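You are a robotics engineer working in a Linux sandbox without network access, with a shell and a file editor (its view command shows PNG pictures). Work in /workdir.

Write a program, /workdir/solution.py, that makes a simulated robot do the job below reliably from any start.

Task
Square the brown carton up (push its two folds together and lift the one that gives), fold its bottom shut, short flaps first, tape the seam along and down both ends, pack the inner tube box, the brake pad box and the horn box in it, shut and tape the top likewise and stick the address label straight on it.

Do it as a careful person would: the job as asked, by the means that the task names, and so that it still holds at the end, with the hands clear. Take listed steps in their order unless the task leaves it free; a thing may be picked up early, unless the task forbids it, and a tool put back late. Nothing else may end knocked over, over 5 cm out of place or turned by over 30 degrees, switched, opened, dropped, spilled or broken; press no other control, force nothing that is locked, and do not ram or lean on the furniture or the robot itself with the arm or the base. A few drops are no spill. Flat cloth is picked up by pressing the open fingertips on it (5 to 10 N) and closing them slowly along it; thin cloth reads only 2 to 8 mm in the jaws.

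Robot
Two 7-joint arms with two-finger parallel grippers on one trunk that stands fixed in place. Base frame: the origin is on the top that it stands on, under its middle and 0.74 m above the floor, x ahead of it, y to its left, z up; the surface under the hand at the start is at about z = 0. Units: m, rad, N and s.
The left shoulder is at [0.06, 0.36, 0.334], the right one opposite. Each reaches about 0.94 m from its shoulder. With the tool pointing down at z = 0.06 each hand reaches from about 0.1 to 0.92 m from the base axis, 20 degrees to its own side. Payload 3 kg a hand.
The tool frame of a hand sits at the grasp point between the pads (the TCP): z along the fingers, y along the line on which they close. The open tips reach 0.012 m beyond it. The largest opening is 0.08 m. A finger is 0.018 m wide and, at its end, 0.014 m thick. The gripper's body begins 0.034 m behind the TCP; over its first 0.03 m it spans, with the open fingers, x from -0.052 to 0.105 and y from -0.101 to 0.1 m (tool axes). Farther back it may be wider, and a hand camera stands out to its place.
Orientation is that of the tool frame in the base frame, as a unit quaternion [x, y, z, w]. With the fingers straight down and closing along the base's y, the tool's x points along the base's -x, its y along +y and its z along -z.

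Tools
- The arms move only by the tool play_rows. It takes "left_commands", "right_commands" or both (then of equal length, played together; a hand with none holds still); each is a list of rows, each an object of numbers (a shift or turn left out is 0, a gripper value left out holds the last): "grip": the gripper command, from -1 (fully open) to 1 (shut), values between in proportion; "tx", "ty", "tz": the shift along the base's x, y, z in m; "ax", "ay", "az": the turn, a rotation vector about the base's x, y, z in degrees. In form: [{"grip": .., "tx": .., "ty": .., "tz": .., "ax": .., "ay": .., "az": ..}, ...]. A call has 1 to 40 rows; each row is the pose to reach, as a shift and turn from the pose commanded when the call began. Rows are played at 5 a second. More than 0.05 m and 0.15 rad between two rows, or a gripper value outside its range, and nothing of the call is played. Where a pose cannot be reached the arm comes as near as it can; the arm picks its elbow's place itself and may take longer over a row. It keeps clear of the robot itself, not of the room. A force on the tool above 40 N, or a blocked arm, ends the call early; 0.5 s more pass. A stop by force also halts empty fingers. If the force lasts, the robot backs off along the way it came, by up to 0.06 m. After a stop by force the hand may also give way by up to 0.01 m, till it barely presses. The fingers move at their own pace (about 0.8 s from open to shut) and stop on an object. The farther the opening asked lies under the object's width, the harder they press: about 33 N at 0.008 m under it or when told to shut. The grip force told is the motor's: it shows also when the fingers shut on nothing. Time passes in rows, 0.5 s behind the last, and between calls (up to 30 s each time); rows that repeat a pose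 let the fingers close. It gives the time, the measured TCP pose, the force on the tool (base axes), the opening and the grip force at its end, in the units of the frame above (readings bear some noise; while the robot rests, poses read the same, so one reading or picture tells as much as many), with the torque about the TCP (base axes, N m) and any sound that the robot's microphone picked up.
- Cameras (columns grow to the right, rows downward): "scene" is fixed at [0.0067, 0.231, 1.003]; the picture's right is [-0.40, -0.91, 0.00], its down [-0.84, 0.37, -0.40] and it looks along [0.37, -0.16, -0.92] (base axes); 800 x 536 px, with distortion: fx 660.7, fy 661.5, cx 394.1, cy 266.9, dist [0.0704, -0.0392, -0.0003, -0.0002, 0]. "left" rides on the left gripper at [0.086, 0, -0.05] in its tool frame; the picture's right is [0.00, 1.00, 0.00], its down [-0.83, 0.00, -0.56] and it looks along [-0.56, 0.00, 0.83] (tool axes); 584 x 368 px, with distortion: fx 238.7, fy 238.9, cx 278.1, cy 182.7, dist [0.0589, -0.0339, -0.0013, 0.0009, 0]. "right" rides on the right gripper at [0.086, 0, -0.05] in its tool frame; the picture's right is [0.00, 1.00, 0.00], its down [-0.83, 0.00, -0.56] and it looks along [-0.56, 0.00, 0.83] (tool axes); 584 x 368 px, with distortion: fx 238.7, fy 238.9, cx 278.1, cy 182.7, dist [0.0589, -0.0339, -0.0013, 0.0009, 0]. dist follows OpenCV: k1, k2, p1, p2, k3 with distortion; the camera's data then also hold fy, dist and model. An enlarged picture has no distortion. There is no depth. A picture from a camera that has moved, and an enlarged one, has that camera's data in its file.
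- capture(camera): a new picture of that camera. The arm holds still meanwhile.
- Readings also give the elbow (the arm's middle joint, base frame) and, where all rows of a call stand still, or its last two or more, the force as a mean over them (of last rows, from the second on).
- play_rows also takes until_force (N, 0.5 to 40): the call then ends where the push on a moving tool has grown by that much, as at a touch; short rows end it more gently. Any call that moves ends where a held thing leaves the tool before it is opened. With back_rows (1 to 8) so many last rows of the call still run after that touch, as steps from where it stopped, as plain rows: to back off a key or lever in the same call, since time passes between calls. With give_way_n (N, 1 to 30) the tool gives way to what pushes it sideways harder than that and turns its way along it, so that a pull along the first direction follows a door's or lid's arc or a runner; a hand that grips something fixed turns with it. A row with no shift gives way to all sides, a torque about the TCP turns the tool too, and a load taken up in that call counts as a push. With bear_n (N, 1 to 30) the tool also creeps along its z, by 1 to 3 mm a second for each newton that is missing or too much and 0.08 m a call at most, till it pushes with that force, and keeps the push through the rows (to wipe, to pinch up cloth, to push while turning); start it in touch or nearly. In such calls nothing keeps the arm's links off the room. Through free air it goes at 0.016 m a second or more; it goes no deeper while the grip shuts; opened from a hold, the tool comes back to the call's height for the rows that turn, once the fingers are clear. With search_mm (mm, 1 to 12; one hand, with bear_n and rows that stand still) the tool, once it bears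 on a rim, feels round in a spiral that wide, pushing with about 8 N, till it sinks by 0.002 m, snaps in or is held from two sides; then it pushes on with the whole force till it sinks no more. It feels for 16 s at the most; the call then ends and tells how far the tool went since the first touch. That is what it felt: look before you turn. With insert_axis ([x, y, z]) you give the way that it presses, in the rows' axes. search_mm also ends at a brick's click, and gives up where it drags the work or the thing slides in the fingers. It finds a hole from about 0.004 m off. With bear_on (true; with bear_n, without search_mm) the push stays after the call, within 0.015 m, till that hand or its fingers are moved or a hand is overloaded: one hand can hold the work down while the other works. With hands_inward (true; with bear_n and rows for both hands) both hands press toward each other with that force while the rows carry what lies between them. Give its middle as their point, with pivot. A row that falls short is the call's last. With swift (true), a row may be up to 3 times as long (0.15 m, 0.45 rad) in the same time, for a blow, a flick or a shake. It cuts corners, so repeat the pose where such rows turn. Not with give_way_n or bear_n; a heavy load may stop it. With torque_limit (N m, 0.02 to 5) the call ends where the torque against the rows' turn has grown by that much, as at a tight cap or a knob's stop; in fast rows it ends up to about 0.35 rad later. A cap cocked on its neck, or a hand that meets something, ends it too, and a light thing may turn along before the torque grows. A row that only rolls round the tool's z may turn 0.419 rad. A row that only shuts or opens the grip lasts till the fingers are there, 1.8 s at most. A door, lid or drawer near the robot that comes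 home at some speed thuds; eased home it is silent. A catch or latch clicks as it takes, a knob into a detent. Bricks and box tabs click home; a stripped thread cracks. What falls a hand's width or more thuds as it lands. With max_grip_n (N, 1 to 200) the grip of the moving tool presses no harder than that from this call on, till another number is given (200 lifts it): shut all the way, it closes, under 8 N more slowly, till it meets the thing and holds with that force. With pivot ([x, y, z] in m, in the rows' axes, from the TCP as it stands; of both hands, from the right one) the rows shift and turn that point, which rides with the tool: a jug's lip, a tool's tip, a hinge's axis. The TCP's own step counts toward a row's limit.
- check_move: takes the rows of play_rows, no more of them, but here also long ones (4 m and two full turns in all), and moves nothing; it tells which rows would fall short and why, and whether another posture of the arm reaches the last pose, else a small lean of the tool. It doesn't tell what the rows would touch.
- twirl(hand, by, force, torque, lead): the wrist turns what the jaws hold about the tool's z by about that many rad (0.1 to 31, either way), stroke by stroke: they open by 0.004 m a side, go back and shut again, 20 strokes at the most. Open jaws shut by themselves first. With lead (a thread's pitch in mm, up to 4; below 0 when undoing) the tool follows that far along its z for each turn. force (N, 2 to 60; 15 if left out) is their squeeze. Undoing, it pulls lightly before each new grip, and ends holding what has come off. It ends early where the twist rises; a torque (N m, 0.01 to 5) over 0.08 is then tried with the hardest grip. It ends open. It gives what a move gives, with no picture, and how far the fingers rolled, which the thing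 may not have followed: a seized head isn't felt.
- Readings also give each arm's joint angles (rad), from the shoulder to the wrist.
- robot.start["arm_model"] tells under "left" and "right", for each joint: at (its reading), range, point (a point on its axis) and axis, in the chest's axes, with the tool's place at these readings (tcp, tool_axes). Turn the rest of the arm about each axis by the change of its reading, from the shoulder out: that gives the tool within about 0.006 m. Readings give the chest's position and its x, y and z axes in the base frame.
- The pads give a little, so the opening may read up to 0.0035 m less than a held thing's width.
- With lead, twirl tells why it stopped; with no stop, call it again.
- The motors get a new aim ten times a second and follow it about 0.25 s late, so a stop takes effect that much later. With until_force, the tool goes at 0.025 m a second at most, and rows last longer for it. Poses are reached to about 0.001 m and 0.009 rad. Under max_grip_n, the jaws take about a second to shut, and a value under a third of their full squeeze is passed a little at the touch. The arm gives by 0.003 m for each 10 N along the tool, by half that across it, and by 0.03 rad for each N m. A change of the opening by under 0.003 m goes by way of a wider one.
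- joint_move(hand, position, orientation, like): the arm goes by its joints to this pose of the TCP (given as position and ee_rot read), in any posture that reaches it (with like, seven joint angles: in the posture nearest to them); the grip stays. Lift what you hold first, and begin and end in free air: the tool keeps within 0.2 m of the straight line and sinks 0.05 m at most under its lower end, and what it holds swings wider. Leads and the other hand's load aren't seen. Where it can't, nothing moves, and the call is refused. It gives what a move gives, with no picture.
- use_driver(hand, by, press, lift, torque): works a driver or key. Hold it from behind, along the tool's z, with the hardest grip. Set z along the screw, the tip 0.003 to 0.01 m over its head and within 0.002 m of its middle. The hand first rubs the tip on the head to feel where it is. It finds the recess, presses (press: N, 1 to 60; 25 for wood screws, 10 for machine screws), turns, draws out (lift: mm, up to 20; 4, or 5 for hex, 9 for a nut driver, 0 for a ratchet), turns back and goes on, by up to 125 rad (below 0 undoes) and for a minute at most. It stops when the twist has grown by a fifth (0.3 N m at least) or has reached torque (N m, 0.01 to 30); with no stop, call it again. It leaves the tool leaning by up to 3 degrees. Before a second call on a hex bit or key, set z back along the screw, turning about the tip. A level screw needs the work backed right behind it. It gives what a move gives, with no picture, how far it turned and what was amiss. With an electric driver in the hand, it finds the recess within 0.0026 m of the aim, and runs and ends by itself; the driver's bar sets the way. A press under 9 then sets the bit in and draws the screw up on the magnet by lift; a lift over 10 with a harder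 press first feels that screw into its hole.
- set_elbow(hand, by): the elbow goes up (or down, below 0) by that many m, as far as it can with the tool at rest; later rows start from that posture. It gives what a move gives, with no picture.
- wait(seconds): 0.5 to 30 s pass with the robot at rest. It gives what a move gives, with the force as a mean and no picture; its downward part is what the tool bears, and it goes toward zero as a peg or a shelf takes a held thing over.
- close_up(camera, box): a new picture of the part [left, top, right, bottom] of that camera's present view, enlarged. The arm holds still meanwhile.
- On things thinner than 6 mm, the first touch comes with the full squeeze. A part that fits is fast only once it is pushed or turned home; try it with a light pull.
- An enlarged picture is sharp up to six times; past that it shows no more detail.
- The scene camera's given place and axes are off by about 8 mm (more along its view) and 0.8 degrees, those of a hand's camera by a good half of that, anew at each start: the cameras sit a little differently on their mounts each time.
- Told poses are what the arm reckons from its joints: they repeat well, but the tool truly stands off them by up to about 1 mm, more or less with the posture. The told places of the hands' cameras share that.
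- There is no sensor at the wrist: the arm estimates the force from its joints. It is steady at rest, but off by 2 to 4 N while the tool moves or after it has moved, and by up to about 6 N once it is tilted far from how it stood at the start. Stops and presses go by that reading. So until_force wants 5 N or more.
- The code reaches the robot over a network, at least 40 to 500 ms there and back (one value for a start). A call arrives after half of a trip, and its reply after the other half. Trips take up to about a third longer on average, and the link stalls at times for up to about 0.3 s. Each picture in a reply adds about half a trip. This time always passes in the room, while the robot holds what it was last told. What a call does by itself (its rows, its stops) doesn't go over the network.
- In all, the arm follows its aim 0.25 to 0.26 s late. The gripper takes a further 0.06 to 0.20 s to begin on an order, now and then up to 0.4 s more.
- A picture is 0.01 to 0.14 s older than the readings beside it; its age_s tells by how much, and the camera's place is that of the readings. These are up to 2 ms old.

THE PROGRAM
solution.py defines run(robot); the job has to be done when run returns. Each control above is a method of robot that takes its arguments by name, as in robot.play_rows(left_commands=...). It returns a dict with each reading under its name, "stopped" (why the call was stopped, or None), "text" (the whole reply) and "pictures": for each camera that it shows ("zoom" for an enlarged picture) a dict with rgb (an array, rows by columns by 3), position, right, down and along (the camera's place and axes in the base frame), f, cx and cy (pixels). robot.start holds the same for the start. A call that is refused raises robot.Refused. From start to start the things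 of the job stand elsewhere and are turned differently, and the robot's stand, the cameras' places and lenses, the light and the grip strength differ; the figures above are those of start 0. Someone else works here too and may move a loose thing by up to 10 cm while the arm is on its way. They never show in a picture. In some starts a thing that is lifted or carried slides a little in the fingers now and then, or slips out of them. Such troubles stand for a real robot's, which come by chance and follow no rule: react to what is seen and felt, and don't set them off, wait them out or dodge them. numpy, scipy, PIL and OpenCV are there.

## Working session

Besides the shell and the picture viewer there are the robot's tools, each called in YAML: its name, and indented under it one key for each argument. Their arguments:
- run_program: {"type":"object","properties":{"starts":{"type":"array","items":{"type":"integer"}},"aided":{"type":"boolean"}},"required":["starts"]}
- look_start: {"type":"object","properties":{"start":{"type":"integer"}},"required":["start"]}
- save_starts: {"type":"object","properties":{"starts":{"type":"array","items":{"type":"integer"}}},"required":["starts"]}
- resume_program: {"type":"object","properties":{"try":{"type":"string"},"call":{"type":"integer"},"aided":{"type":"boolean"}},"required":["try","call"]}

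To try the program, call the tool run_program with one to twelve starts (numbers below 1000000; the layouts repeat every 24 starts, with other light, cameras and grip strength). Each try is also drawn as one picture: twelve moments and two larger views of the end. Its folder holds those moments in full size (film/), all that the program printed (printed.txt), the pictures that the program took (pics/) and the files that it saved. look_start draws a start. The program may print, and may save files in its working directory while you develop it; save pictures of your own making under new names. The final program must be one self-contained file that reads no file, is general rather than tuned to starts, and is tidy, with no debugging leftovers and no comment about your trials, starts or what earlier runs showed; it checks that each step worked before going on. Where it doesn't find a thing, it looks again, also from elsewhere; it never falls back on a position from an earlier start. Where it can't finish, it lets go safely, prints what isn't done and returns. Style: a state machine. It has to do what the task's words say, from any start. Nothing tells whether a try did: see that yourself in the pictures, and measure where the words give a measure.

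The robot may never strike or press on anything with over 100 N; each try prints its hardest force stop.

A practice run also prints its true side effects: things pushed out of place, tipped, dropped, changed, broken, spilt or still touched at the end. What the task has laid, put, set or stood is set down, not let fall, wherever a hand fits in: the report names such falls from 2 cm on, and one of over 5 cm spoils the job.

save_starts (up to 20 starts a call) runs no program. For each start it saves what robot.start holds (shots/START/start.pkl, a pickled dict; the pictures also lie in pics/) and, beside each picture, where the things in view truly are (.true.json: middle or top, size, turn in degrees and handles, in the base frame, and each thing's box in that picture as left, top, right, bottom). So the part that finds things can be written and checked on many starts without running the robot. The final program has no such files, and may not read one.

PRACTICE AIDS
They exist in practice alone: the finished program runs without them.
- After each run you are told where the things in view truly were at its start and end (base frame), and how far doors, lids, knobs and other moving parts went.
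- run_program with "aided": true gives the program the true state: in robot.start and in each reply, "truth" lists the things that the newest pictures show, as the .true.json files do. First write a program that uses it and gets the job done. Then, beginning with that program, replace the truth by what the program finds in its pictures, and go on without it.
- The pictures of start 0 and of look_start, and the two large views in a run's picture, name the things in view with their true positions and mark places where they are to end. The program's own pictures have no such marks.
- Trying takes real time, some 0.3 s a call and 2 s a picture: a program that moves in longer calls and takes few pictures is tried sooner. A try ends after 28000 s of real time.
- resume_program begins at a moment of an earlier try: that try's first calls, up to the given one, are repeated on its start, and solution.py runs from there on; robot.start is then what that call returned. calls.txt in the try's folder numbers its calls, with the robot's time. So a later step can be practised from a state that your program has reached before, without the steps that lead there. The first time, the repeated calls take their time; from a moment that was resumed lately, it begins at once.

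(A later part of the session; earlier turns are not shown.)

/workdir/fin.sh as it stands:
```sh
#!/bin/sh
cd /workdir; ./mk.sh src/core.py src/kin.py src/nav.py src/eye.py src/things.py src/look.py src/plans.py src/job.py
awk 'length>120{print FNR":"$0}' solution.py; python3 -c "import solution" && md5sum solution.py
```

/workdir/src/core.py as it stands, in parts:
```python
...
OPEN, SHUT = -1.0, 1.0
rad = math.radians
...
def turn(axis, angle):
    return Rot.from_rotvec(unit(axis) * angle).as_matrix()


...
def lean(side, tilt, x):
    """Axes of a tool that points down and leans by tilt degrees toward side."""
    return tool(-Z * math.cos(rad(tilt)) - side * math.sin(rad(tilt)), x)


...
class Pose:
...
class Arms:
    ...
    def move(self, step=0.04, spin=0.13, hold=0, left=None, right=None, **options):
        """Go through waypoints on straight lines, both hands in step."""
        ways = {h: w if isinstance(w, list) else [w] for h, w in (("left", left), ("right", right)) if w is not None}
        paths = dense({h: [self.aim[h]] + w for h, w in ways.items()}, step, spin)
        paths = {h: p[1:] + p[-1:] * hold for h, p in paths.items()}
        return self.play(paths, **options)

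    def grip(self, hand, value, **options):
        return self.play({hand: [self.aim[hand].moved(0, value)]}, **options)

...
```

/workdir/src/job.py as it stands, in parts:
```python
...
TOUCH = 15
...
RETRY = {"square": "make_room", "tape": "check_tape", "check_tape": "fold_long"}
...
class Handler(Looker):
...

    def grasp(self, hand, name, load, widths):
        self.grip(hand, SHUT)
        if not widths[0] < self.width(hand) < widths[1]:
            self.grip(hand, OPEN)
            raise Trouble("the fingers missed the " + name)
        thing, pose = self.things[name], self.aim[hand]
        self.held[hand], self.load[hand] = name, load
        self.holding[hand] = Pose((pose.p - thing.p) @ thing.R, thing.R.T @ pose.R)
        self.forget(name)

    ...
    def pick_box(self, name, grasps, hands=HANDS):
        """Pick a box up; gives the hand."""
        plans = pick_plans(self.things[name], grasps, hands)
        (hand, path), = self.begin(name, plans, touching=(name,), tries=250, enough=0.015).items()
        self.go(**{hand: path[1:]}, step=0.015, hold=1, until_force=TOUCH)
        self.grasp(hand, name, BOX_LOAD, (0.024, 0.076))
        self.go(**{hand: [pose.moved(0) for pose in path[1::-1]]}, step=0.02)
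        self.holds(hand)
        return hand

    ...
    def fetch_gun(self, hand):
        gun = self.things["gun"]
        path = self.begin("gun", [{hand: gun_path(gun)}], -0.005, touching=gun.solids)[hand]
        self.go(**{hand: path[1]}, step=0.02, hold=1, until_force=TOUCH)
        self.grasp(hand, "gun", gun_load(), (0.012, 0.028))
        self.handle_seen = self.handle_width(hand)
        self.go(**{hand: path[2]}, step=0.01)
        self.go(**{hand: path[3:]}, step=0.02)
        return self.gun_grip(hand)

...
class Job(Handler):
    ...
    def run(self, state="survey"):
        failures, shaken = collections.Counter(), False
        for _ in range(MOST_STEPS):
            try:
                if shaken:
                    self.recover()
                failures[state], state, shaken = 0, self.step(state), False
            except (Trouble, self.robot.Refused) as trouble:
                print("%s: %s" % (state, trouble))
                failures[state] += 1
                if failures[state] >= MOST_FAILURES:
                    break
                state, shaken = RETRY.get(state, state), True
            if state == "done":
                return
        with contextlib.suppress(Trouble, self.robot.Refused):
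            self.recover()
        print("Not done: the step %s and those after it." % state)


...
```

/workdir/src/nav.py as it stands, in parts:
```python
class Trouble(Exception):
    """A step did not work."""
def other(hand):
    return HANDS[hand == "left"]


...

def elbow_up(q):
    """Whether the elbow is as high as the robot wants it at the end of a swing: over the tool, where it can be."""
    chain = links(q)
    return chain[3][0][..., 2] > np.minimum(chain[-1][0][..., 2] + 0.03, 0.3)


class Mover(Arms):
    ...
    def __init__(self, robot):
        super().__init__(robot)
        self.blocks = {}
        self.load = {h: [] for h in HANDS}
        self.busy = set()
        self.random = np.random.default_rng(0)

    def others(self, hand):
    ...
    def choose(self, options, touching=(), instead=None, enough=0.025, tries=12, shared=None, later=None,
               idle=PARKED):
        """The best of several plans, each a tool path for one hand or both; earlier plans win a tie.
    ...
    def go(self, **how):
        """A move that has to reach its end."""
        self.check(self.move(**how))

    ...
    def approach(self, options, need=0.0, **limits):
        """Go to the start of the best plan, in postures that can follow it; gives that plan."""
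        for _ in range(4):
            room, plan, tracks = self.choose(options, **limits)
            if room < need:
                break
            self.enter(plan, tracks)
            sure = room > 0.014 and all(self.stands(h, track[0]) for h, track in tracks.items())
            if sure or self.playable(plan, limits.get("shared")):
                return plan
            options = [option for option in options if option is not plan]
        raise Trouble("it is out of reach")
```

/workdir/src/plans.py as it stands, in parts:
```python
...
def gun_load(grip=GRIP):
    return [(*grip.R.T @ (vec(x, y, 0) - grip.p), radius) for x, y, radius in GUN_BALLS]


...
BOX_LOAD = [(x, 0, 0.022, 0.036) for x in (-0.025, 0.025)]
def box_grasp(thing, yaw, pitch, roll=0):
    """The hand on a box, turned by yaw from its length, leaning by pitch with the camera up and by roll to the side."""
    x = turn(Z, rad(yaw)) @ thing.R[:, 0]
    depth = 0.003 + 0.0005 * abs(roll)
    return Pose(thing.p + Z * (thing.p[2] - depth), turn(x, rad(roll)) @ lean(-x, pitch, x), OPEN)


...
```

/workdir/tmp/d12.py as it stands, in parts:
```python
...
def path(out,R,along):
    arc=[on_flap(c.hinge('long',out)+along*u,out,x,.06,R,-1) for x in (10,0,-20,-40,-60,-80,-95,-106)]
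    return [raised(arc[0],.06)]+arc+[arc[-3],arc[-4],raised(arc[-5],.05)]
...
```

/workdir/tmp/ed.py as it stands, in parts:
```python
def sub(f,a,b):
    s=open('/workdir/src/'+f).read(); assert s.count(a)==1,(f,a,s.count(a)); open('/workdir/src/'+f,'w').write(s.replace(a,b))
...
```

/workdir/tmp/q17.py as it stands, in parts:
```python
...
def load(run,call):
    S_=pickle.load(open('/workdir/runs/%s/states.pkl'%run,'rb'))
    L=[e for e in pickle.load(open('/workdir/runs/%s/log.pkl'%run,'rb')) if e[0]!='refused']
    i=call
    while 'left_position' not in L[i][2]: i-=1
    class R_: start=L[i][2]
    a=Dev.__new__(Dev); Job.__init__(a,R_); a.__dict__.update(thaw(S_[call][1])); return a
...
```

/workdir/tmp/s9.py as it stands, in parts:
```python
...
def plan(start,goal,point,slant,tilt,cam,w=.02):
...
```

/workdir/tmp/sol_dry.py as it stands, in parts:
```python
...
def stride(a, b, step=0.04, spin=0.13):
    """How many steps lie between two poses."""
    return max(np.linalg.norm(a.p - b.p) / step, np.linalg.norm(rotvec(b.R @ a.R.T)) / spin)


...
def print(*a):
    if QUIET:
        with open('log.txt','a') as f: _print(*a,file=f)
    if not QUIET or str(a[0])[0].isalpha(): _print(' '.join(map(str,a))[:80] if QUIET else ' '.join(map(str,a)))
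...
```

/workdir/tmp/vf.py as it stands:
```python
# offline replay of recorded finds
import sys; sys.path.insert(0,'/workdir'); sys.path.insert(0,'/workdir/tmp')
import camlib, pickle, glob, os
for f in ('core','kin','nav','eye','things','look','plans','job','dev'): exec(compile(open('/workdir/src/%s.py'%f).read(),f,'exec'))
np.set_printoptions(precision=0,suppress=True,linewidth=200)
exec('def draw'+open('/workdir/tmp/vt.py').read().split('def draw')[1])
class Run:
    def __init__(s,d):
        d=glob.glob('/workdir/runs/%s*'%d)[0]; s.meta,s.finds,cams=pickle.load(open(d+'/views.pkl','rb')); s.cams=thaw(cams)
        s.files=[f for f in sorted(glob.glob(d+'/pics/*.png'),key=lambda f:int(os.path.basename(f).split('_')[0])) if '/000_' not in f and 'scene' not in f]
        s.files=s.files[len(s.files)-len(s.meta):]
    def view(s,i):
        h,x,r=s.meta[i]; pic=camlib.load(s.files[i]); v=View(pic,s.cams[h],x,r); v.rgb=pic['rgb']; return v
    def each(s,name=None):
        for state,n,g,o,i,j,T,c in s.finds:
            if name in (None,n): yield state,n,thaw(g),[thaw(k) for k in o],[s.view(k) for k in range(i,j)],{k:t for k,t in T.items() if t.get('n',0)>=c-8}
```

run_program:
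  starts: [128]
  aided: true

```text
start 128: the program ran to its end; ended at 87 s after 44 calls; force stops 0; side effects: none; picture: runs/070_start128/film.png
truly, at the start (base frame, m): brown carton middle [0.249, 0.019, 0.002], turned -67.0 degrees; inner tube box middle [0.426, 0.428, 0.025], turned -132.0 degrees; brown carton inside top [0.208, 0.001, 0.084], turned -67.0 degrees; brake pad box middle [0.339, 0.255, 0.015], turned 108.0 degrees; horn box middle [0.196, 0.266, 0.023], turned 44.0 degrees; address label middle [0.454, 0.256, 0.075], turned -96.0 degrees; carton leaflet middle [0.631, -0.044, 0.133], turned -89.0 degrees; brown carton back top flap middle [0.396, -0.092, 0.011], turned to 0.0 degrees (shut 90.0, open 0.0); brown carton right top flap middle [0.406, -0.126, 0.005], turned to -0.0 degrees (shut 90.0, open 0.0); brown carton front top flap middle [0.333, 0.055, 0.002], turned to 0.0 degrees (shut 90.0, open 0.0); brown carton left top flap middle [0.315, 0.086, 0.008], turned to 0.0 degrees (shut 90.0, open 0.0); label feeder middle [0.48, 0.254, 0.038], turned -96.0 degrees; brown carton back wall middle [0.312, -0.128, 0.011], turned to 178.0 degrees (shut 90.0, open 0.0); brown carton right wall middle [0.326, -0.16, 0.005], turned to 2.0 degrees (shut 90.0, open 0.0); brown carton left wall middle [0.235, 0.051, 0.008], turned to 2.0 degrees (shut 90.0, open 0.0); brown carton back bottom flap middle [0.228, -0.164, 0.011], turned to 0.0 degrees (shut 90.0, open 0.0)
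truly, at the end (base frame, m): brown carton middle [0.249, 0.019, 0.002], turned -67.0 degrees; inner tube box middle [0.426, 0.428, 0.025], turned -132.0 degrees; brown carton inside top [0.208, 0.001, 0.084], turned -67.0 degrees; brake pad box middle [0.339, 0.255, 0.015], turned 108.0 degrees; horn box middle [0.196, 0.266, 0.023], turned 44.0 degrees; address label middle [0.454, 0.256, 0.075], turned -96.0 degrees; label feeder middle [0.48, 0.254, 0.038], turned -96.0 degrees; brown carton left top flap middle [0.315, 0.086, 0.008], turned to 0.0 degrees (shut 90.0, open 0.0); brown carton front top flap middle [0.333, 0.055, 0.002], turned to 0.0 degrees (shut 90.0, open 0.0); brown carton left wall middle [0.235, 0.051, 0.008], turned to 2.0 degrees (shut 90.0, open 0.0); brown carton left bottom flap middle [0.154, 0.017, 0.008], turned to 0.0 degrees (shut 90.0, open 0.0); brown carton front bottom flap middle [0.165, -0.017, 0.002], turned to 0.0 degrees (shut 90.0, open 0.0); brown carton back top flap middle [0.396, -0.092, 0.011], turned to 0.0 degrees (shut 90.0, open 0.0); brown carton back wall middle [0.312, -0.128, 0.011], turned to 178.0 degrees (shut 90.0, open 0.0); brown carton right top flap middle [0.406, -0.126, 0.005], turned to -0.0 degrees (shut 90.0, open 0.0); brown carton right wall middle [0.326, -0.16, 0.005], turned to 2.0 degrees (shut 90.0, open 0.0)
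truly, parts that move: brown carton back top flap turns from 90 (shut) to 0 (open) degrees: 0 at the start, 0 to 0 on the way, 0 at the end; brown carton right top flap turns from 90 (shut) to 0 (open) degrees: -0 at the start, -0 to -0 on the way, -0 at the end; brown carton front top flap turns from 90 (shut) to 0 (open) degrees: 0 at the start, 0 to 0 on the way, 0 at the end; brown carton left top flap turns from 90 (shut) to 0 (open) degrees: 0 at the start, 0 to 0 on the way, 0 at the end; brown carton back wall turns from 90 (shut) to 0 (open) degrees: 178 at the start, 178 to 178 on the way, 178 at the end; brown carton right wall turns from 90 (shut) to 0 (open) degrees: 2 at the start, 2 to 2 on the way, 2 at the end; brown carton left wall turns from 90 (shut) to 0 (open) degrees: 2 at the start, 2 to 2 on the way, 2 at the end; brown carton back bottom flap turns from 90 (shut) to 0 (open) degrees: 0 at the start, 0 to 0 on the way, 0 at the end
make_room: stopped in row 9 (left hand): the force on the tool changed by as muc
CRASH RuntimeError('no recovery') 
END make_room 44 86.9
```

```bash
cd /workdir; cat runs/070_start128/log.txt; python3 - <<'E'
import pickle,numpy as np
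from scipy.spatial.transform import Rotation as Rot
np.set_printoptions(precision=3,suppress=True,linewidth=200)
L=pickle.load(open('/workdir/runs/070_start128/log.pkl','rb'))
for i,(n,k,r) in enumerate(L):
    if i>=38 and r.get('left_position'):
        print(i,n,r['clock'],np.array(r['left_position']),np.array(r['left_wrist_force']),np.array(r['left_moment']),r['left_width'],np.array(r['left_joint angles']))
n,k,r=L[-1]
print(k); print(r['text']); print(Rot.from_quat(r['left_ee_rot']).as_matrix())
E
```

```text
0 survey: ends[-64.  55.]
31 make_room: brake err(-0.5,2.5,1) m0.82 [#87 13 |l self 23@3/5 at brake pad box 4] 
    l[ 2 -1 3] c[280 -54 7] 23 a2 
make_room: stopped in row 9 (left hand): the force on the tool changed by as much as was asked; the commanded pose now lies on the row's line, as far along as the tool got
CRASH RuntimeError('no recovery') 
38 joint_move 77.3 [0.511 0.192 0.34 ] [1.1 0.8 1.7] [ 0.07  0.22 -0.08] 0.0799 [-1.649  0.918  2.005  2.576 -1.19   0.731 -2.208]
39 joint_move 79.7 [0.339 0.253 0.121] [ 0.4 -0.5  3.1] [ 0.33  0.19 -0.06] 0.0799 [-1.635  0.771  1.075  2.855 -2.246 -0.058 -2.37 ]
40 play_rows 80.5 [0.34  0.252 0.121] [ 0.1 -0.6  2.3] [ 0.31  0.12 -0.03] 0.0799 [-1.63   0.764  1.077  2.854 -2.239 -0.061 -2.368]
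42 wait 81.8 [0.34  0.252 0.121] [ 0.8 -1.1  3.2] [ 0.38  0.16 -0.02] 0.0799 [-1.63   0.764  1.077  2.855 -2.239 -0.061 -2.368]
44 play_rows 86.9 [0.337 0.254 0.026] [ 1.7 -0.6  2.9] [ 0.35  0.08 -0.15] 0.0799 [-1.531  1.14   0.773  2.71  -2.505  0.152 -2.419]
{'left_commands': [{'tx': -0.0008225920138370535, 'ty': 0.0003158950871470778, 'tz': -0.012499999999999997, 'ax': 0.0, 'ay': 0.0, 'az': 0.0, 'grip': -1.0}, {'tx': -0.001645184027674107, 'ty': 0.0006317901742941001, 'tz': -0.024999999999999994, 'ax': 0.0, 'ay': 0.0, 'az': 0.0, 'grip': -1.0}, {'tx': -0.0024677760415111605, 'ty': 0.0009476852614411224, 'tz': -0.03749999999999999, 'ax': 0.0, 'ay': 0.0, 'az': 0.0, 'grip': -1.0}, {'tx': -0.003290368055348214, 'ty': 0.0012635803485882002, 'tz': -0.04999999999999999, 'ax': 0.0, 'ay': 0.0, 'az': 0.0, 'grip': -1.0}, {'tx': -0.003290368055348214, 'ty': 0.0012635803485882002, 'tz': -0.06249999999999999, 'ax': 0.0, 'ay': 0.0, 'az': 0.0, 'grip': -1.0}, {'tx': -0.003290368055348214, 'ty': 0.0012635803485882002, 'tz': -0.075, 'ax': 0.0, 'ay': 0.0, 'az': 0.0, 'grip': -1.0}, {'tx': -0.003290368055348214, 'ty': 0.0012635803485882002, 'tz': -0.0875, 'ax': 0.0, 'ay': 0.0, 'az': 0.0, 'grip': -1.0}, {'tx': -0.003290368055348214, 'ty': 0.0012635803485882002, 'tz': -0.1, 'ax': 0.0, 'ay': 0.0, 'az': 0.0, 'grip': -1.0}, {'tx': -0.003290368055348214, 'ty': 0.0012635803485882002, 'tz': -0.1, 'ax': 0.0, 'ay': 0.0, 'az': 0.0, 'grip': -1.0}], 'until_force': 15}
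clock: 86.9
left_position: [0.3371, 0.2538, 0.0259]
left_ee_rot: [0.858, -0.374, 0.264, 0.234]
left_wrist_force: [1.7, -0.6, 2.9]
left_moment: [0.35, 0.08, -0.15]
left_width: 0.0799
left_grip_force: 0.1
left_joint angles: [-1.531, 1.14, 0.773, 2.71, -2.505, 0.152, -2.419]
left_elbow: [0.1298, 0.669, 0.412]
right_position: [0.4842, -0.55, 0.415]
right_ee_rot: [-0.002, 1.0, 0.0, -0.001]
right_wrist_force: [0.7, 0.9, 2.7]
right_moment: [-0.04, 0.09, 0.05]
right_width: 0.0799
right_grip_force: 0.0
right_joint angles: [-0.396, -0.297, -0.021, 2.176, -0.007, 1.264, -0.417]
right_elbow: [0.047, -0.356, 0.66]
left joints allow a turn about the tool's z of: [1.745, -0.175]
chest position: [0.0, -0.0001, 0.3339]
chest axes: [[1.0, 0.0, 0.0], [0.0, 1.0, 0.0], [0.0, 0.0, 1.0]]
stopped in row 9 (left hand): the force on the tool changed by as much as was asked; the commanded pose now lies on the row's line, as far along as the tool got
[[ 0.581 -0.765  0.278]
 [-0.518 -0.611 -0.599]
 [ 0.628  0.204 -0.751]]
```

```bash
cd /workdir; cat tmp/q7.py | head -50; ls runs/069_start120/film runs/069_start120/pics | tail -32 | tr '\n' ' '; python3 - <<'E'
from PIL import Image
import glob
ims=[]
for n in [120,121,122,123,124,125,126,127,129,130,131]:
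    f=sorted(glob.glob('/workdir/runs/069_start%d/film/*.png'%n))[-1]
    ims.append(Image.open(f).convert('RGB').resize((480,322)))
W=Image.new('RGB',(480*4,322*3))
for i,im in enumerate(ims): W.paste(im,(480*(i%4),322*(i//4)))
W.save('/workdir/tmp/m.png')
E
```

```text
from vf import *
import sys
tiles=[]
for name in sys.argv[1:]:
    r=Run(name)
    for k,f in enumerate(r.finds):
        if f[0]=='check_tape':
            j=f[5]; nxt=r.finds[k+1][4] if k+1<len(r.finds) else len(r.meta)
            c=thaw(f[2]); c=fit([r.view(i) for i in range(f[4],f[5])],[c])[0]; seen=set()
            for i in range(j,min(nxt,j+3)):
                v=r.view(i); h=r.meta[i][0]; end=-1 if h=='left' else 1
                if h in seen or (v.p-c.p)@c.along*end<0.15: continue
                seen.add(h)
                s=np.arange(-0.05,0.09,.0006)[:,None]; t=np.arange(-.06,.06,.0006)[None,:]
                P=c.top()+(t+0*s)[...,None]*c.across+(end*(HALF[0]+np.minimum(s,0))+0*t)[...,None]*c.along-(np.maximum(s,0)+0*t)[...,None]*Z
                px=v.project(P)[0]; im=np.uint8(np.clip(v.read(np.float32(v.rgb),px)*1.5,0,255)).copy()
                cv2.putText(im,'%s %s%d %d'%(name[-7:].replace('_start',':'),h[0],c.end,i),(2,12),0,.42,(255,255,255),1); tiles.append(im)
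while len(tiles)%6: tiles.append(0*tiles[0])
from PIL import Image
Image.fromarray(np.vstack([np.hstack(tiles[i:i+6]) for i in range(0,len(tiles),6)])).save('m.png')
692_right.json 692_right.png 723_left.json 723_left.png 728_right.json 728_right.png 731_left.json 731_left.png 734_right.json 734_right.png 737_left.json 737_left.png 740_left.json 740_left.png 745_right.json 745_right.png 763_left.json 763_left.png 767_right.json 767_right.png 777_left.json 777_left.png 784_right.json 784_right.png 790_left.json 790_left.png 796_right.json 796_right.png 799_right.json 799_right.png 802_right.json 802_right.png 
```

View /workdir/tmp/m.png

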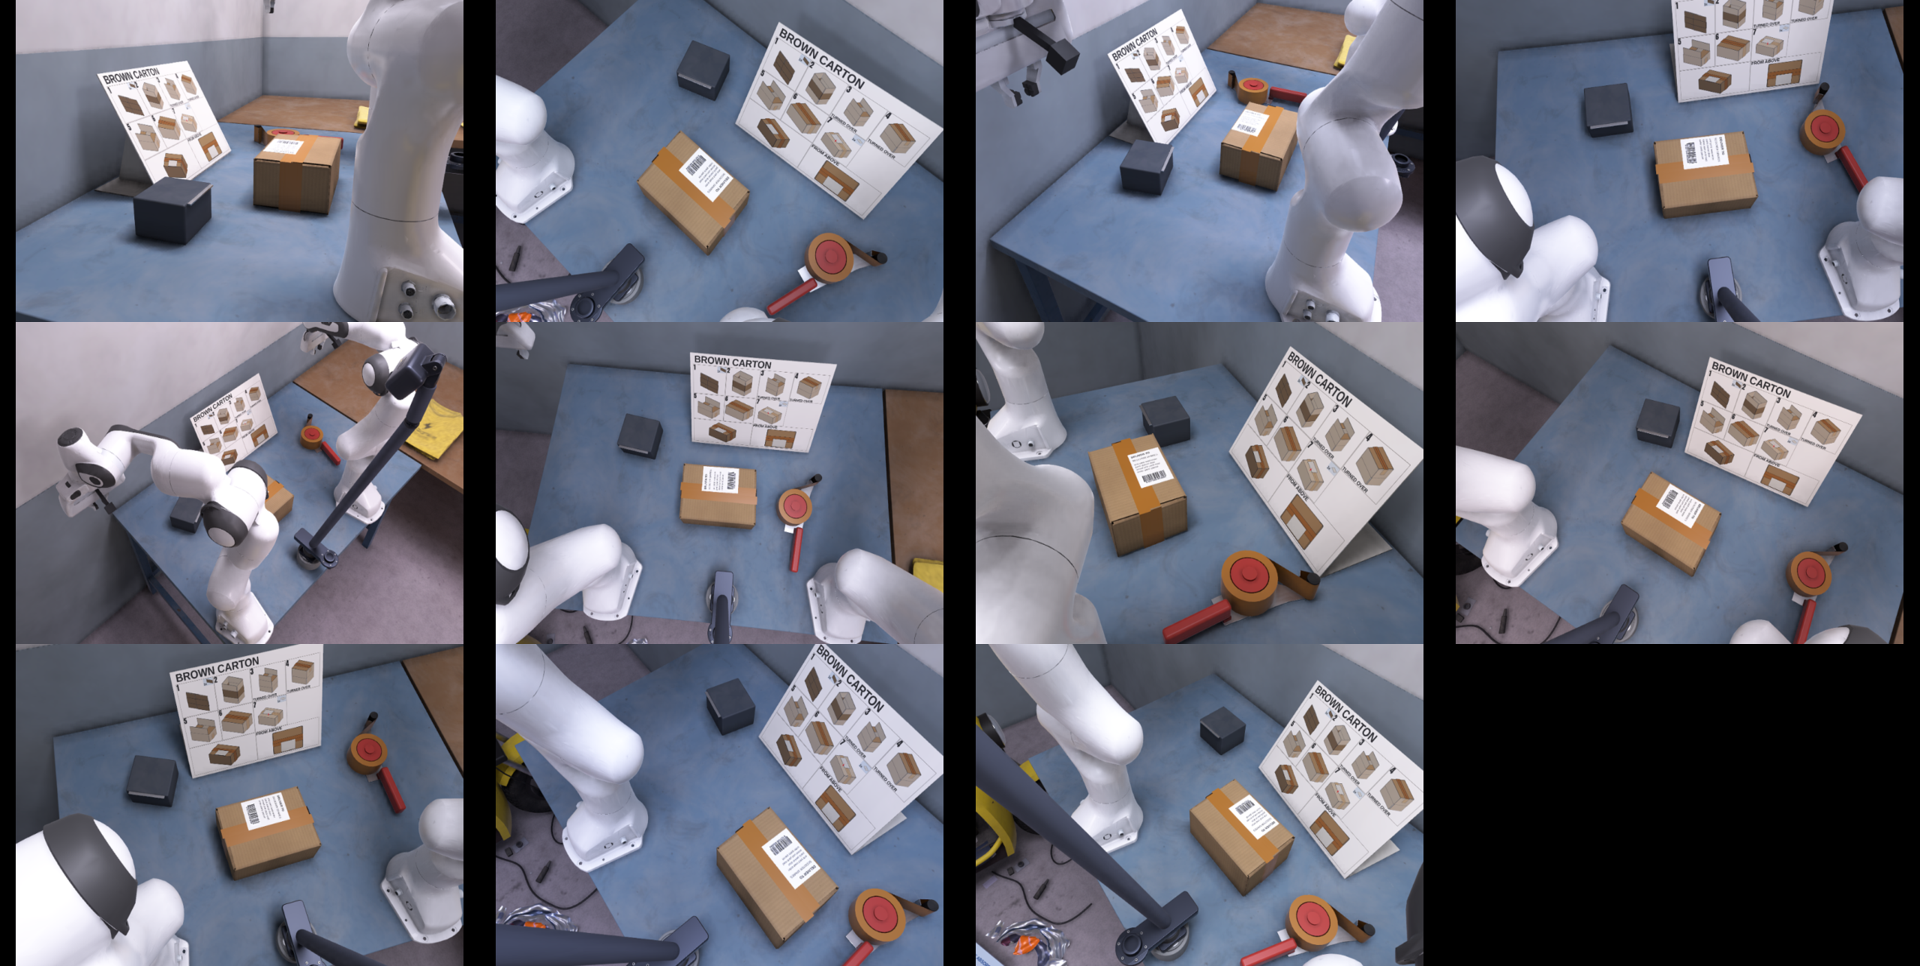

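```bash
cd /workdir; python3 - <<'E'
from PIL import Image
import glob
f=sorted(glob.glob('/workdir/runs/069_start130/film/*.png'))[-1]
im=Image.open(f).convert('RGB'); print(im.size)
im.crop((340,0,800,440)).resize((1380,1320),Image.LANCZOS).save('/workdir/tmp/m.png')
E
ls tmp/*leaf* start0 2>/dev/null | head
```

```text
(640, 400)
start0:
pics
```

View /workdir/tmp/m.png

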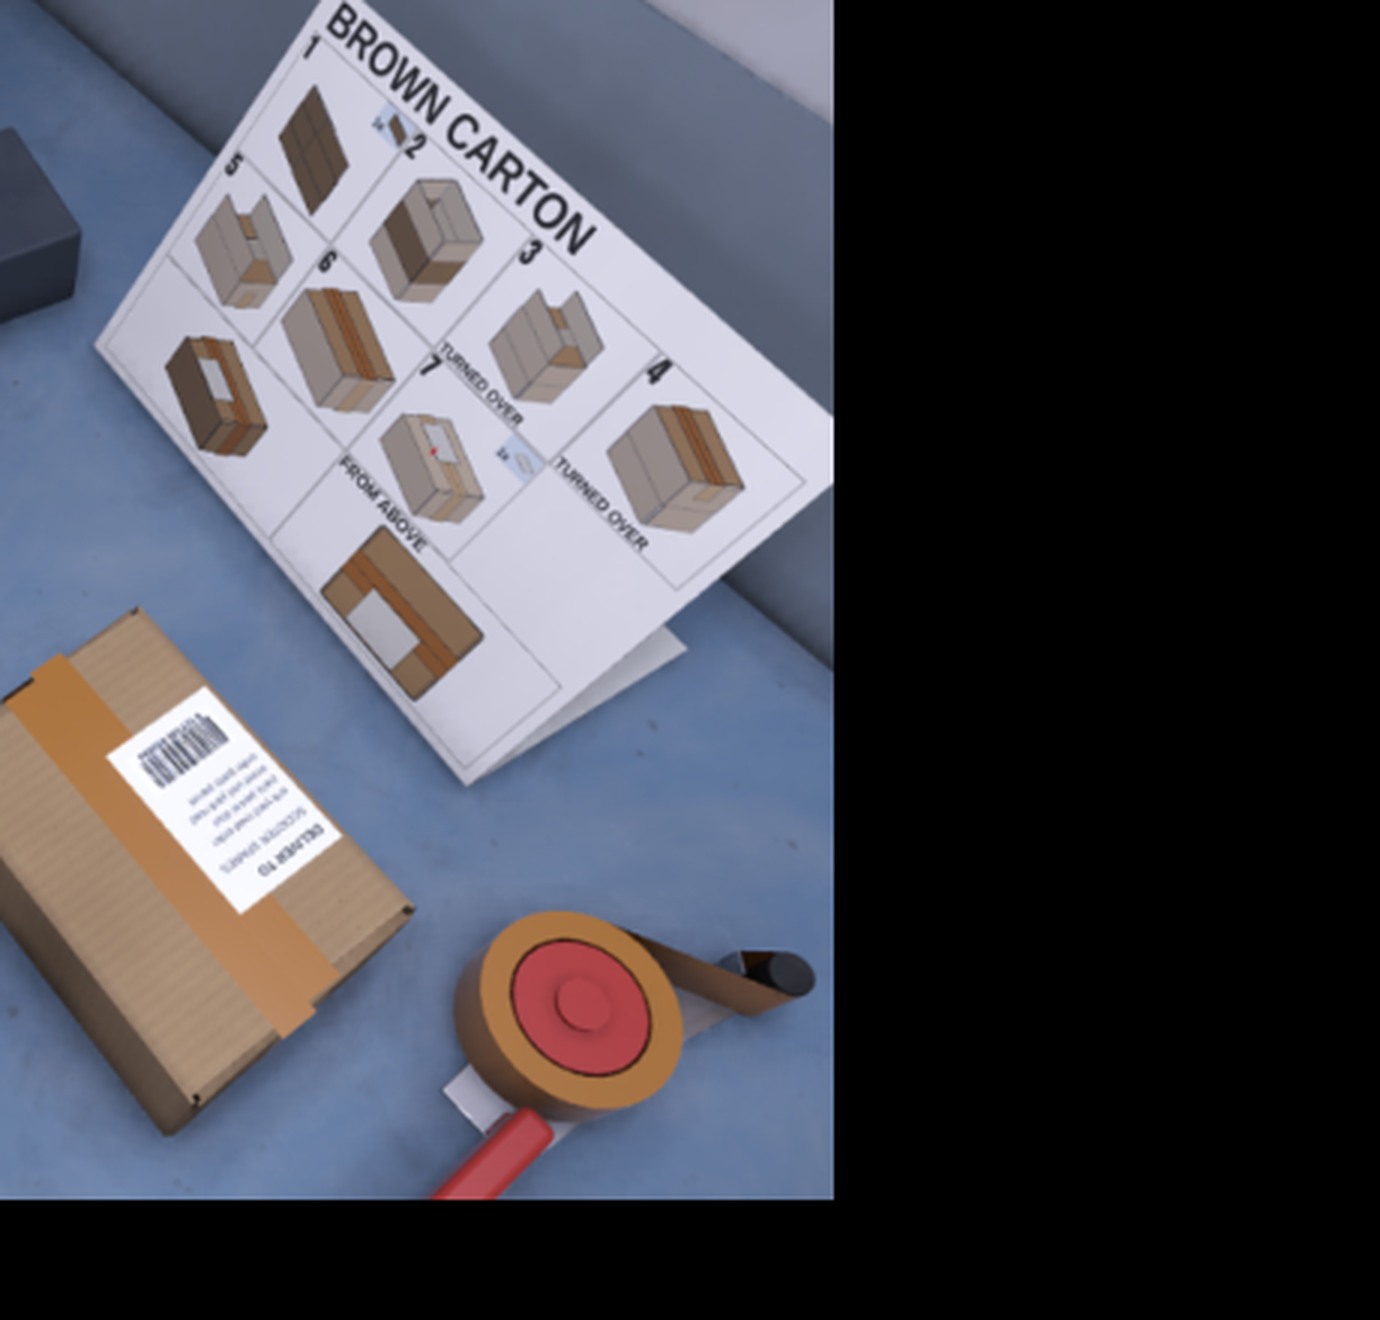

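```bash
cd /workdir/tmp; cat > p8.py <<'E'
from ed import *
sub('plans.py','''    depth = 0.003 + 0.0005 * abs(roll)
    return Pose(thing.p + Z * (thing.p[2] - depth), turn(x, rad(roll)) @ lean(-x, pitch, x), OPEN)
''','''    R = turn(x, rad(roll)) @ lean(-x, pitch, x)
    lowest = np.abs(R[2]) @ (0.009, 0.054, 0.012)
    return Pose((*thing.p[:2], max(2 * thing.p[2] - 0.003 - 0.0005 * abs(roll), lowest)), R, OPEN)
''')
sub('job.py','''    def grasp(self, hand, name, load, widths):
        self.grip(hand, SHUT)
''','''    def grasp(self, hand, name, way, load, widths):
        """Go down round a thing and close on it; a touch may end that way a little early."""
        if self.move(**{hand: way}, step=0.015, hold=1, until_force=TOUCH) and stride(self.aim[hand], way[-1]) > 0.2:
            raise Trouble("the fingers did not get round the " + name)
        self.grip(hand, SHUT)
''')
sub('job.py','''        self.go(**{hand: path[1:]}, step=0.015, hold=1, until_force=TOUCH)
        self.grasp(hand, name, BOX_LOAD,''','''        self.grasp(hand, name, path[1:], BOX_LOAD,''')
sub('job.py','''        self.go(**{hand: path[1]}, step=0.02, hold=1, until_force=TOUCH)
        self.grasp(hand, "gun", gun_load(),''','''        self.grasp(hand, "gun", path[1:2], gun_load(),''')
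sub('job.py','''            self.go(**{hand: path[1]}, step=0.02, hold=1, until_force=TOUCH)
            self.grasp(hand, name, [],''','''            self.grasp(hand, name, path[1:2], [],''')
sub('nav.py','''def elbow_up(q):''','''def alike(one, two):
    """Whether two plans take the same hands the same way."""
    return one.keys() == two.keys() and all(stride(a, b, 0.008, 0.07) < 1 for h in one for a, b in zip(one[h], two[h]))


def elbow_up(q):''')
sub('nav.py','''        self.busy = set()
''','''        self.busy = set()
        self.latest, self.shunned = {}, []
''')
sub('nav.py','''        """Go to the start of the best plan, in postures that can follow it; gives that plan."""
''','''        """Go to the start of the best plan, in postures that can follow it; gives that plan.

        A plan that has failed more than once is taken only if there is no other.
        """
        fresh = [option for option in options if not any(alike(option, plan) for plan in self.shunned)]
        if len(fresh) < len(options) and self.choose(fresh, **limits)[0] > 0.004:
            options = fresh
''')
sub('nav.py','''limits.get("shared")):
                return plan''','''limits.get("shared")):
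                self.latest = plan
                return plan''')
sub('job.py','''                    break
                state, shaken = RETRY''','''                    break
                self.shunned += [self.latest] * (failures[state] > 1)
                state, shaken = RETRY''')
E
python3 p8.py; cd ..; sed -n 120,156p src/dev.py
```

```text
                s.say('\n    '+' '.join(t.replace('.]',']').replace('. ',' ').split())+' '+str(s.reply.get('heard',''))[:20])
    def step(s,state):
        s.flush(); s.state=state; s.line='%d %s:'%(s.robot.n+s.base,state)
        if state==STOP: s.flush(); return 'done'
        if not s.robot.dry:
            keep={k:v for k,v in s.__dict__.items() if k in ('things','blocks','load','busy','held','holding','ends','stuck','gun_home','to_pack','handle_seen','cameras','aim','bare_map')}
            s.saved[s.robot.n+s.base]=(state,freeze(keep))
        try: return Job.step(s,state)
        except Exception as e: s.last=str(e); raise
        finally: s.flush()
    def recover(s):
        if s.robot.dry or ONCE and 'have moved' not in s.last and 'slipped' not in s.last and 'left the tool' not in s.last: raise RuntimeError('no recovery')
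        Job.recover(s)
ONCE=False
def freeze(o):
    if isinstance(o,dict): return {k:freeze(v) for k,v in o.items()}
    if isinstance(o,(Thing,Block,Pose,Camera)): return ('@',type(o).__name__,freeze(o.__dict__))
    return copy.deepcopy(o)
def thaw(o):
    if isinstance(o,dict): return {k:thaw(v) for k,v in o.items()}
    if isinstance(o,tuple) and len(o)==3 and isinstance(o[0],str) and o[0]=='@':
        n=globals()[o[1]].__new__(globals()[o[1]]); n.__dict__.update(thaw(o[2]))
        if o[1]=='Carton': n.standing=abs(n.R[2,1])>.5
        if o[1]=='Thing' and n.colour=='red': n=Gun().placed(n.p,n.R)
        return n
    return o
def run(robot):
    if 'truth' not in robot.start: return Job(robot).run()
    L=Logged(robot); a=Dev(L); a.saved={}; a.base=0; state='survey'
    if RESUME:
        a.base,state,keep=_pk.loads(_zl.decompress(_b64.b64decode(RESUME))); a.__dict__.update(thaw(keep)); a.sync()
    try: a.run(state)
    except Exception as e:
        a.flush(); f=_tb.extract_tb(e.__traceback__); print('CRASH',repr(e),[(x.name,x.lineno) for x in f[-4:]] if 'no recovery' not in str(e) else '')
    finally:
        a.flush(); QUIET and _print('END',a.state,L.n,a.reply.get('clock'))
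        if not L.dry: _pk.dump(L.log,open('log.pkl','wb')); _pk.dump(a.saved,open('states.pkl','wb')); _pk.dump(([([h for h in HANDS if a.cameras[h] is c][0],x,r) for c,x,r in VIEWS],FINDS,freeze(a.cameras)),open('views.pkl','wb'))
```

```bash
cd /workdir; cat runs/06[0-9]_*/printed.txt | grep -v "^END\|^[0-9 ]" | sed 's/row [0-9]*/row N/' | cut -c1-75 | sort | uniq -c | sort -rn | head -50
```

```text
     31 tape: the held thing left the tool
     29 fold_long: it is out of reach
     19 fold_long: the gun is not to be seen
     12 Not done: the step fold_long and those after it.
      9 check_tape: the tape does not cover the seam and both ends
      7 tape: the left arm finds no way
      7 tape: the gun has turned in the fingers
      7 make_room: stopped in row N (left hand): the force on the tool changed by a
      6 tape: stopped in row N (right hand): the held thing left the tool; the comm
      5 make_room: the gun seems to have moved
      5 fold_long: there is no free place for the gun
      5 fold_long: the gun does not come to lie on its plate
      5 check_tape: the flaps have come open
      5 CRASH RuntimeError('no recovery') 
      4 spread_long: it is out of reach
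      4 put_back: the gun is not back in its place
      4 make_room: the gun is not to be seen
      4 fold_long: the long flaps did not close
      3 tape: the gun has slipped out
      3 pack: the carton seems to have moved
      3 make_room: stopped in row N (left hand): the held thing left the tool; the 
      3 lay_down: the carton seems to have moved
      3 fold_long: stopped in row N (right hand): the held thing left the tool; the
      3 Not done: the step make_room and those after it.
      2 square: the right arm finds no way
      2 pack: the fingers missed the horn box
      2 pack: stopped in row N (left hand): the held thing left the tool; the comma
      2 pack: stopped (right hand): the held thing left the tool; the commanded pos
      2 pack: stopped (left hand): the held thing left the tool; the commanded pose
      2 make_room: stopped in row N (right hand): the held thing left the tool; the
      2 make_room: stopped (left hand): the held thing left the tool; the commanded
      2 make_room: it is out of reach
      2 fold_long: stopped (right hand): the force on the tool passed its limit at 
      2 Not done: the step tape and those after it.
      2 Not done: the step check_tape and those after it.
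      1 top ripriprip, rip, rip, rip, rip
      1 taped [True, True]
      1 tape: there is no free place for the gun
      1 tape: the tape was not cut
      1 tape: the tape did not take hold
      1 tape: stopped (right hand): the held thing left the tool; the commanded pos
      1 tape: stopped (right hand): the force on the tool passed its limit at 40 N 
      1 spread_long: the long flaps did not stay open
      1 pack: stopped in row N (right hand): the force on the tool changed by as mu
      1 pack: stopped in row N (left hand): the force on the tool passed its limit 
      1 make_room: there is no good place for the gun
      1 make_room: the inner tube box has slipped out
      1 make_room: the fingers missed the gun
      1 make_room: the fingers missed the brake pad box
      1 make_room: stopped in row N (right hand): the force on the tool passed its 
```

```bash
cd /workdir; cat > tmp/s31.py <<'E'
import pickle,glob,numpy as np,sys
names=['inner tube box','brake pad box','horn box','red tape gun','brown carton','address label','label feeder','carton leaflet']
tot=0
for f in sorted(glob.glob('/workdir/runs/0[5-9]*/log.pkl')):
    L=pickle.load(open(f,'rb')); last={}; near={}
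    tot+=len(L)>400
    for i,(n,k,r) in enumerate(L):
        if not r.get('left_position'): continue
        H=np.array([r['left_position'],r['right_position']])
        # poses along rows
        P=[H]
        for h in ('left','right'):
            if h+'_commands' in k and 'prev' in last:
                P.append(np.array(last['prev'][h+'_position'])+np.array([[q.get(a,0) for a in ('tx','ty','tz')] for q in k[h+'_commands']]))
        P=np.concatenate(P)
        for nm in names:
            if nm in last: near[nm]=min(near.get(nm,9),np.linalg.norm(P-last[nm][0],axis=1).min())
        for t in r.get('truth',[]):
            nm=t['name']
            if nm in names:
                c=np.array(t['centre'])
                if nm in last and np.linalg.norm(c-last[nm][0])>.012 and near[nm]>(.25 if nm=='brown carton' else .09) and last[nm][0][2]<.1 and c[2]<.1 and np.linalg.norm(last[nm][0][:2]-(.274,0))>(0 if nm=='brown carton' else .1):
                    print(f[14:-8],nm,last[nm][1],i,r['clock'],np.round(last[nm][0],3),np.round(c,3),'near %.2f'%near[nm])
                last[nm]=(c,i); near[nm]=9
        last['prev']=r
print(tot)
E
python3 tmp/s31.py | tail -40
```

```text
054_start7 brake pad box 27 28 703.2 [0.294 0.45  0.015] [0.279 0.455 0.015] near 0.39
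054_start7 horn box 27 28 703.2 [0.369 0.326 0.023] [0.389 0.327 0.023] near 0.34
054_start7 brake pad box 28 29 704.3 [0.279 0.455 0.015] [0.274 0.468 0.015] near 0.40
054_start7 red tape gun 28 29 704.3 [0.335 0.425 0.043] [0.34  0.432 0.027] near 0.36
058_start12 brown carton 628 629 1355.2 [ 0.362 -0.059  0.052] [ 0.359 -0.233  0.052] near 0.25
058_start12 horn box 628 629 1355.2 [ 0.272 -0.122  0.03 ] [ 0.269 -0.297  0.03 ] near 0.25
058_start12 inner tube box 633 634 1367.7 [ 0.288 -0.154  0.032] [ 0.287 -0.186  0.032] near 0.18
058_start12 brake pad box 633 634 1367.7 [ 0.285 -0.236  0.019] [ 0.286 -0.269  0.019] near 0.15
058_start12 horn box 633 634 1367.7 [ 0.269 -0.298  0.03 ] [ 0.27  -0.331  0.03 ] near 0.14
058_start12 brake pad box 639 640 1381.4 [ 0.286 -0.269  0.019] [ 0.268 -0.268  0.018] near 0.19
058_start12 horn box 639 640 1381.4 [ 0.27  -0.331  0.03 ] [ 0.244 -0.327  0.03 ] near 0.13
058_start12 brown carton 650 651 1403.5 [ 0.349 -0.262  0.052] [ 0.339 -0.244  0.052] near 0.36
058_start12 inner tube box 650 651 1403.5 [ 0.286 -0.174  0.032] [ 0.275 -0.165  0.032] near 0.35
058_start12 brake pad box 650 651 1403.5 [ 0.276 -0.258  0.019] [ 0.268 -0.248  0.019] near 0.39
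058_start4 address label 731 732 1498.8 [ 0.348 -0.144  0.085] [ 0.372 -0.154  0.038] near 0.31
058_start4 address label 732 733 1503.5 [ 0.372 -0.154  0.038] [ 0.376 -0.168  0.   ] near 0.56
066_start12 red tape gun 54 55 99.4 [ 0.451 -0.496  0.032] [ 0.45  -0.534  0.029] near 0.20
067_start0 brown carton 750 751 1529.7 [0.333 0.003 0.052] [ 0.301 -0.003  0.052] near 0.37
067_start10 horn box 243 244 550.9 [0.321 0.425 0.023] [0.321 0.445 0.023] near 0.52
067_start11 red tape gun 414 415 893.2 [ 0.326 -0.244  0.049] [ 0.34  -0.241  0.029] near 0.09
067_start13 red tape gun 864 865 1912.4 [ 0.316 -0.16   0.063] [ 0.304 -0.157  0.027] near 0.28
067_start2 red tape gun 265 266 558.8 [ 0.333 -0.171  0.029] [ 0.379 -0.153  0.029] near 0.09
067_start7 red tape gun 302 303 756.3 [ 0.293 -0.226  0.076] [ 0.246 -0.19   0.049] near 0.32
067_start8 horn box 280 281 626.2 [ 0.596 -0.401  0.023] [ 0.597 -0.524  0.023] near 0.29
067_start8 horn box 281 282 629.7 [ 0.597 -0.524  0.023] [ 0.606 -0.539  0.023] near 0.31
068_start1 red tape gun 435 436 1067.7 [ 0.255 -0.232  0.048] [ 0.267 -0.229  0.029] near 0.09
068_start12 brake pad box 264 266 619.5 [0.267 0.499 0.015] [0.275 0.528 0.015] near 0.46
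068_start12 red tape gun 524 529 1160.8 [0.442 0.041 0.088] [0.443 0.091 0.064] near 0.22
068_start12 red tape gun 594 595 1305.7 [ 0.459 -0.311  0.057] [ 0.497 -0.313  0.049] near 0.21
068_start12 red tape gun 777 778 1703.1 [ 0.31  -0.216  0.09 ] [ 0.366 -0.137  0.049] near 0.28
068_start13 red tape gun 299 300 680.0 [ 0.308 -0.215  0.088] [ 0.396 -0.207  0.027] near 0.33
068_start13 red tape gun 402 403 902.2 [ 0.419 -0.293  0.081] [ 0.398 -0.296  0.087] near 0.17
068_start16 red tape gun 325 326 711.6 [ 0.319 -0.231  0.046] [ 0.321 -0.229  0.029] near 0.11
068_start3 red tape gun 496 497 1063.9 [ 0.325 -0.287  0.047] [ 0.336 -0.284  0.029] near 0.09
59
```

```bash
cd /workdir; python3 - <<'E'
import pickle,numpy as np
np.set_printoptions(precision=3,suppress=True,linewidth=200)
for run,a,b,nm in (('067_start0',747,754,'brown carton'),('067_start10',240,247,'horn box'),('068_start12',261,268,'brake pad box')):
    L=pickle.load(open('/workdir/runs/%s/log.pkl'%run,'rb')); print(run)
    for i in range(a,b):
        n,k,r=L[i]
        if not r.get('left_position'): print(i,n); continue
        T={t['name']:t for t in r.get('truth',[])}
        print(i,n,r['clock'],np.array(r['left_position']),np.array(r['right_position']),np.array(T[nm]['centre']) if nm in T else '',T[nm]['yaw'] if nm in T else '',np.array(T['red tape gun']['centre']) if 'red tape gun' in T else '',r.get('heard',''))
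E
grep -n "moved" runs/06[2-8]*/log.txt | cut -c1-120
```

```text
067_start0
747 play_rows 1523.6 [0.252 0.059 0.204] [ 0.256 -0.251  0.301] [0.333 0.003 0.052] -90.0 [ 0.253 -0.218  0.279] 
748 joint_move 1525.8 [0.484 0.551 0.415] [ 0.256 -0.251  0.301] [0.333 0.003 0.052] -90.0 [ 0.253 -0.218  0.279] 
749 joint_move 1527.7 [0.485 0.55  0.415] [ 0.372 -0.261  0.349] [0.333 0.003 0.052] -90.0 [ 0.402 -0.236  0.339] 
750 joint_move 1528.8 [0.485 0.55  0.415] [ 0.363 -0.24   0.326] [0.333 0.003 0.052] -90.0 [ 0.395 -0.216  0.32 ] 
751 play_rows 1529.7 [0.485 0.55  0.415] [ 0.363 -0.24   0.327] [ 0.301 -0.003  0.052] -101.0 [ 0.34  -0.123  0.033] thud
752 wait 1530.8 [0.485 0.55  0.415] [ 0.363 -0.24   0.327] [ 0.3   -0.003  0.052] -101.0 [ 0.335 -0.115  0.027] 
753 play_rows 1531.9 [0.485 0.55  0.415] [ 0.363 -0.24   0.326] [ 0.3   -0.003  0.052] -101.0 [ 0.335 -0.115  0.027] 
067_start10
240 capture
241 joint_move 545.7 [ 0.268 -0.058  0.198] [ 0.434 -0.22   0.329] [0.321 0.425 0.023] 45.0 [ 0.473 -0.213  0.332] 
242 joint_move 548.0 [ 0.268 -0.058  0.198] [0.36  0.119 0.53 ] [0.321 0.425 0.023] 45.0 [0.395 0.137 0.525] 
243 joint_move 549.6 [ 0.269 -0.058  0.198] [0.309 0.164 0.469] [0.321 0.425 0.023] 45.0 [0.332 0.185 0.443] 
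244 play_rows 550.9 [ 0.268 -0.058  0.198] [0.31  0.164 0.469] [0.321 0.445 0.023] 37.0  thud, thud
245 wait 552.1 [ 0.269 -0.058  0.198] [0.31  0.164 0.469] [0.321 0.445 0.023] 37.0  
246 play_rows 553.4 [ 0.269 -0.058  0.198] [0.309 0.164 0.469] [0.321 0.445 0.023] 37.0  
068_start12
261 capture
262 joint_move 613.2 [ 0.272 -0.058  0.199] [ 0.456 -0.113  0.453] [0.267 0.499 0.015] -179.0 [ 0.49  -0.098  0.436] 
263 joint_move 615.4 [ 0.272 -0.058  0.199] [0.276 0.192 0.422] [0.267 0.499 0.015] -179.0 [0.273 0.211 0.386] 
264 wait 616.6 [ 0.272 -0.058  0.199] [0.277 0.192 0.423] [0.267 0.499 0.015] -179.0 [0.274 0.211 0.387] 
265 capture
266 play_rows 619.5 [ 0.272 -0.059  0.2  ] [0.277 0.154 0.318] [0.275 0.528 0.015] 149.0  thud
267 play_rows 620.4 [ 0.272 -0.059  0.2  ] [0.277 0.154 0.318] [0.275 0.528 0.015] 149.0  
runs/065_start19/log.txt:25:pack: the carton seems to have moved
runs/065_start41/log.txt:17:pack: the carton seems to have moved
runs/067_start11/log.txt:24:lay_down: the carton seems to have moved
runs/068_start1/log.txt:21:lay_down: the carton seems to have moved
```

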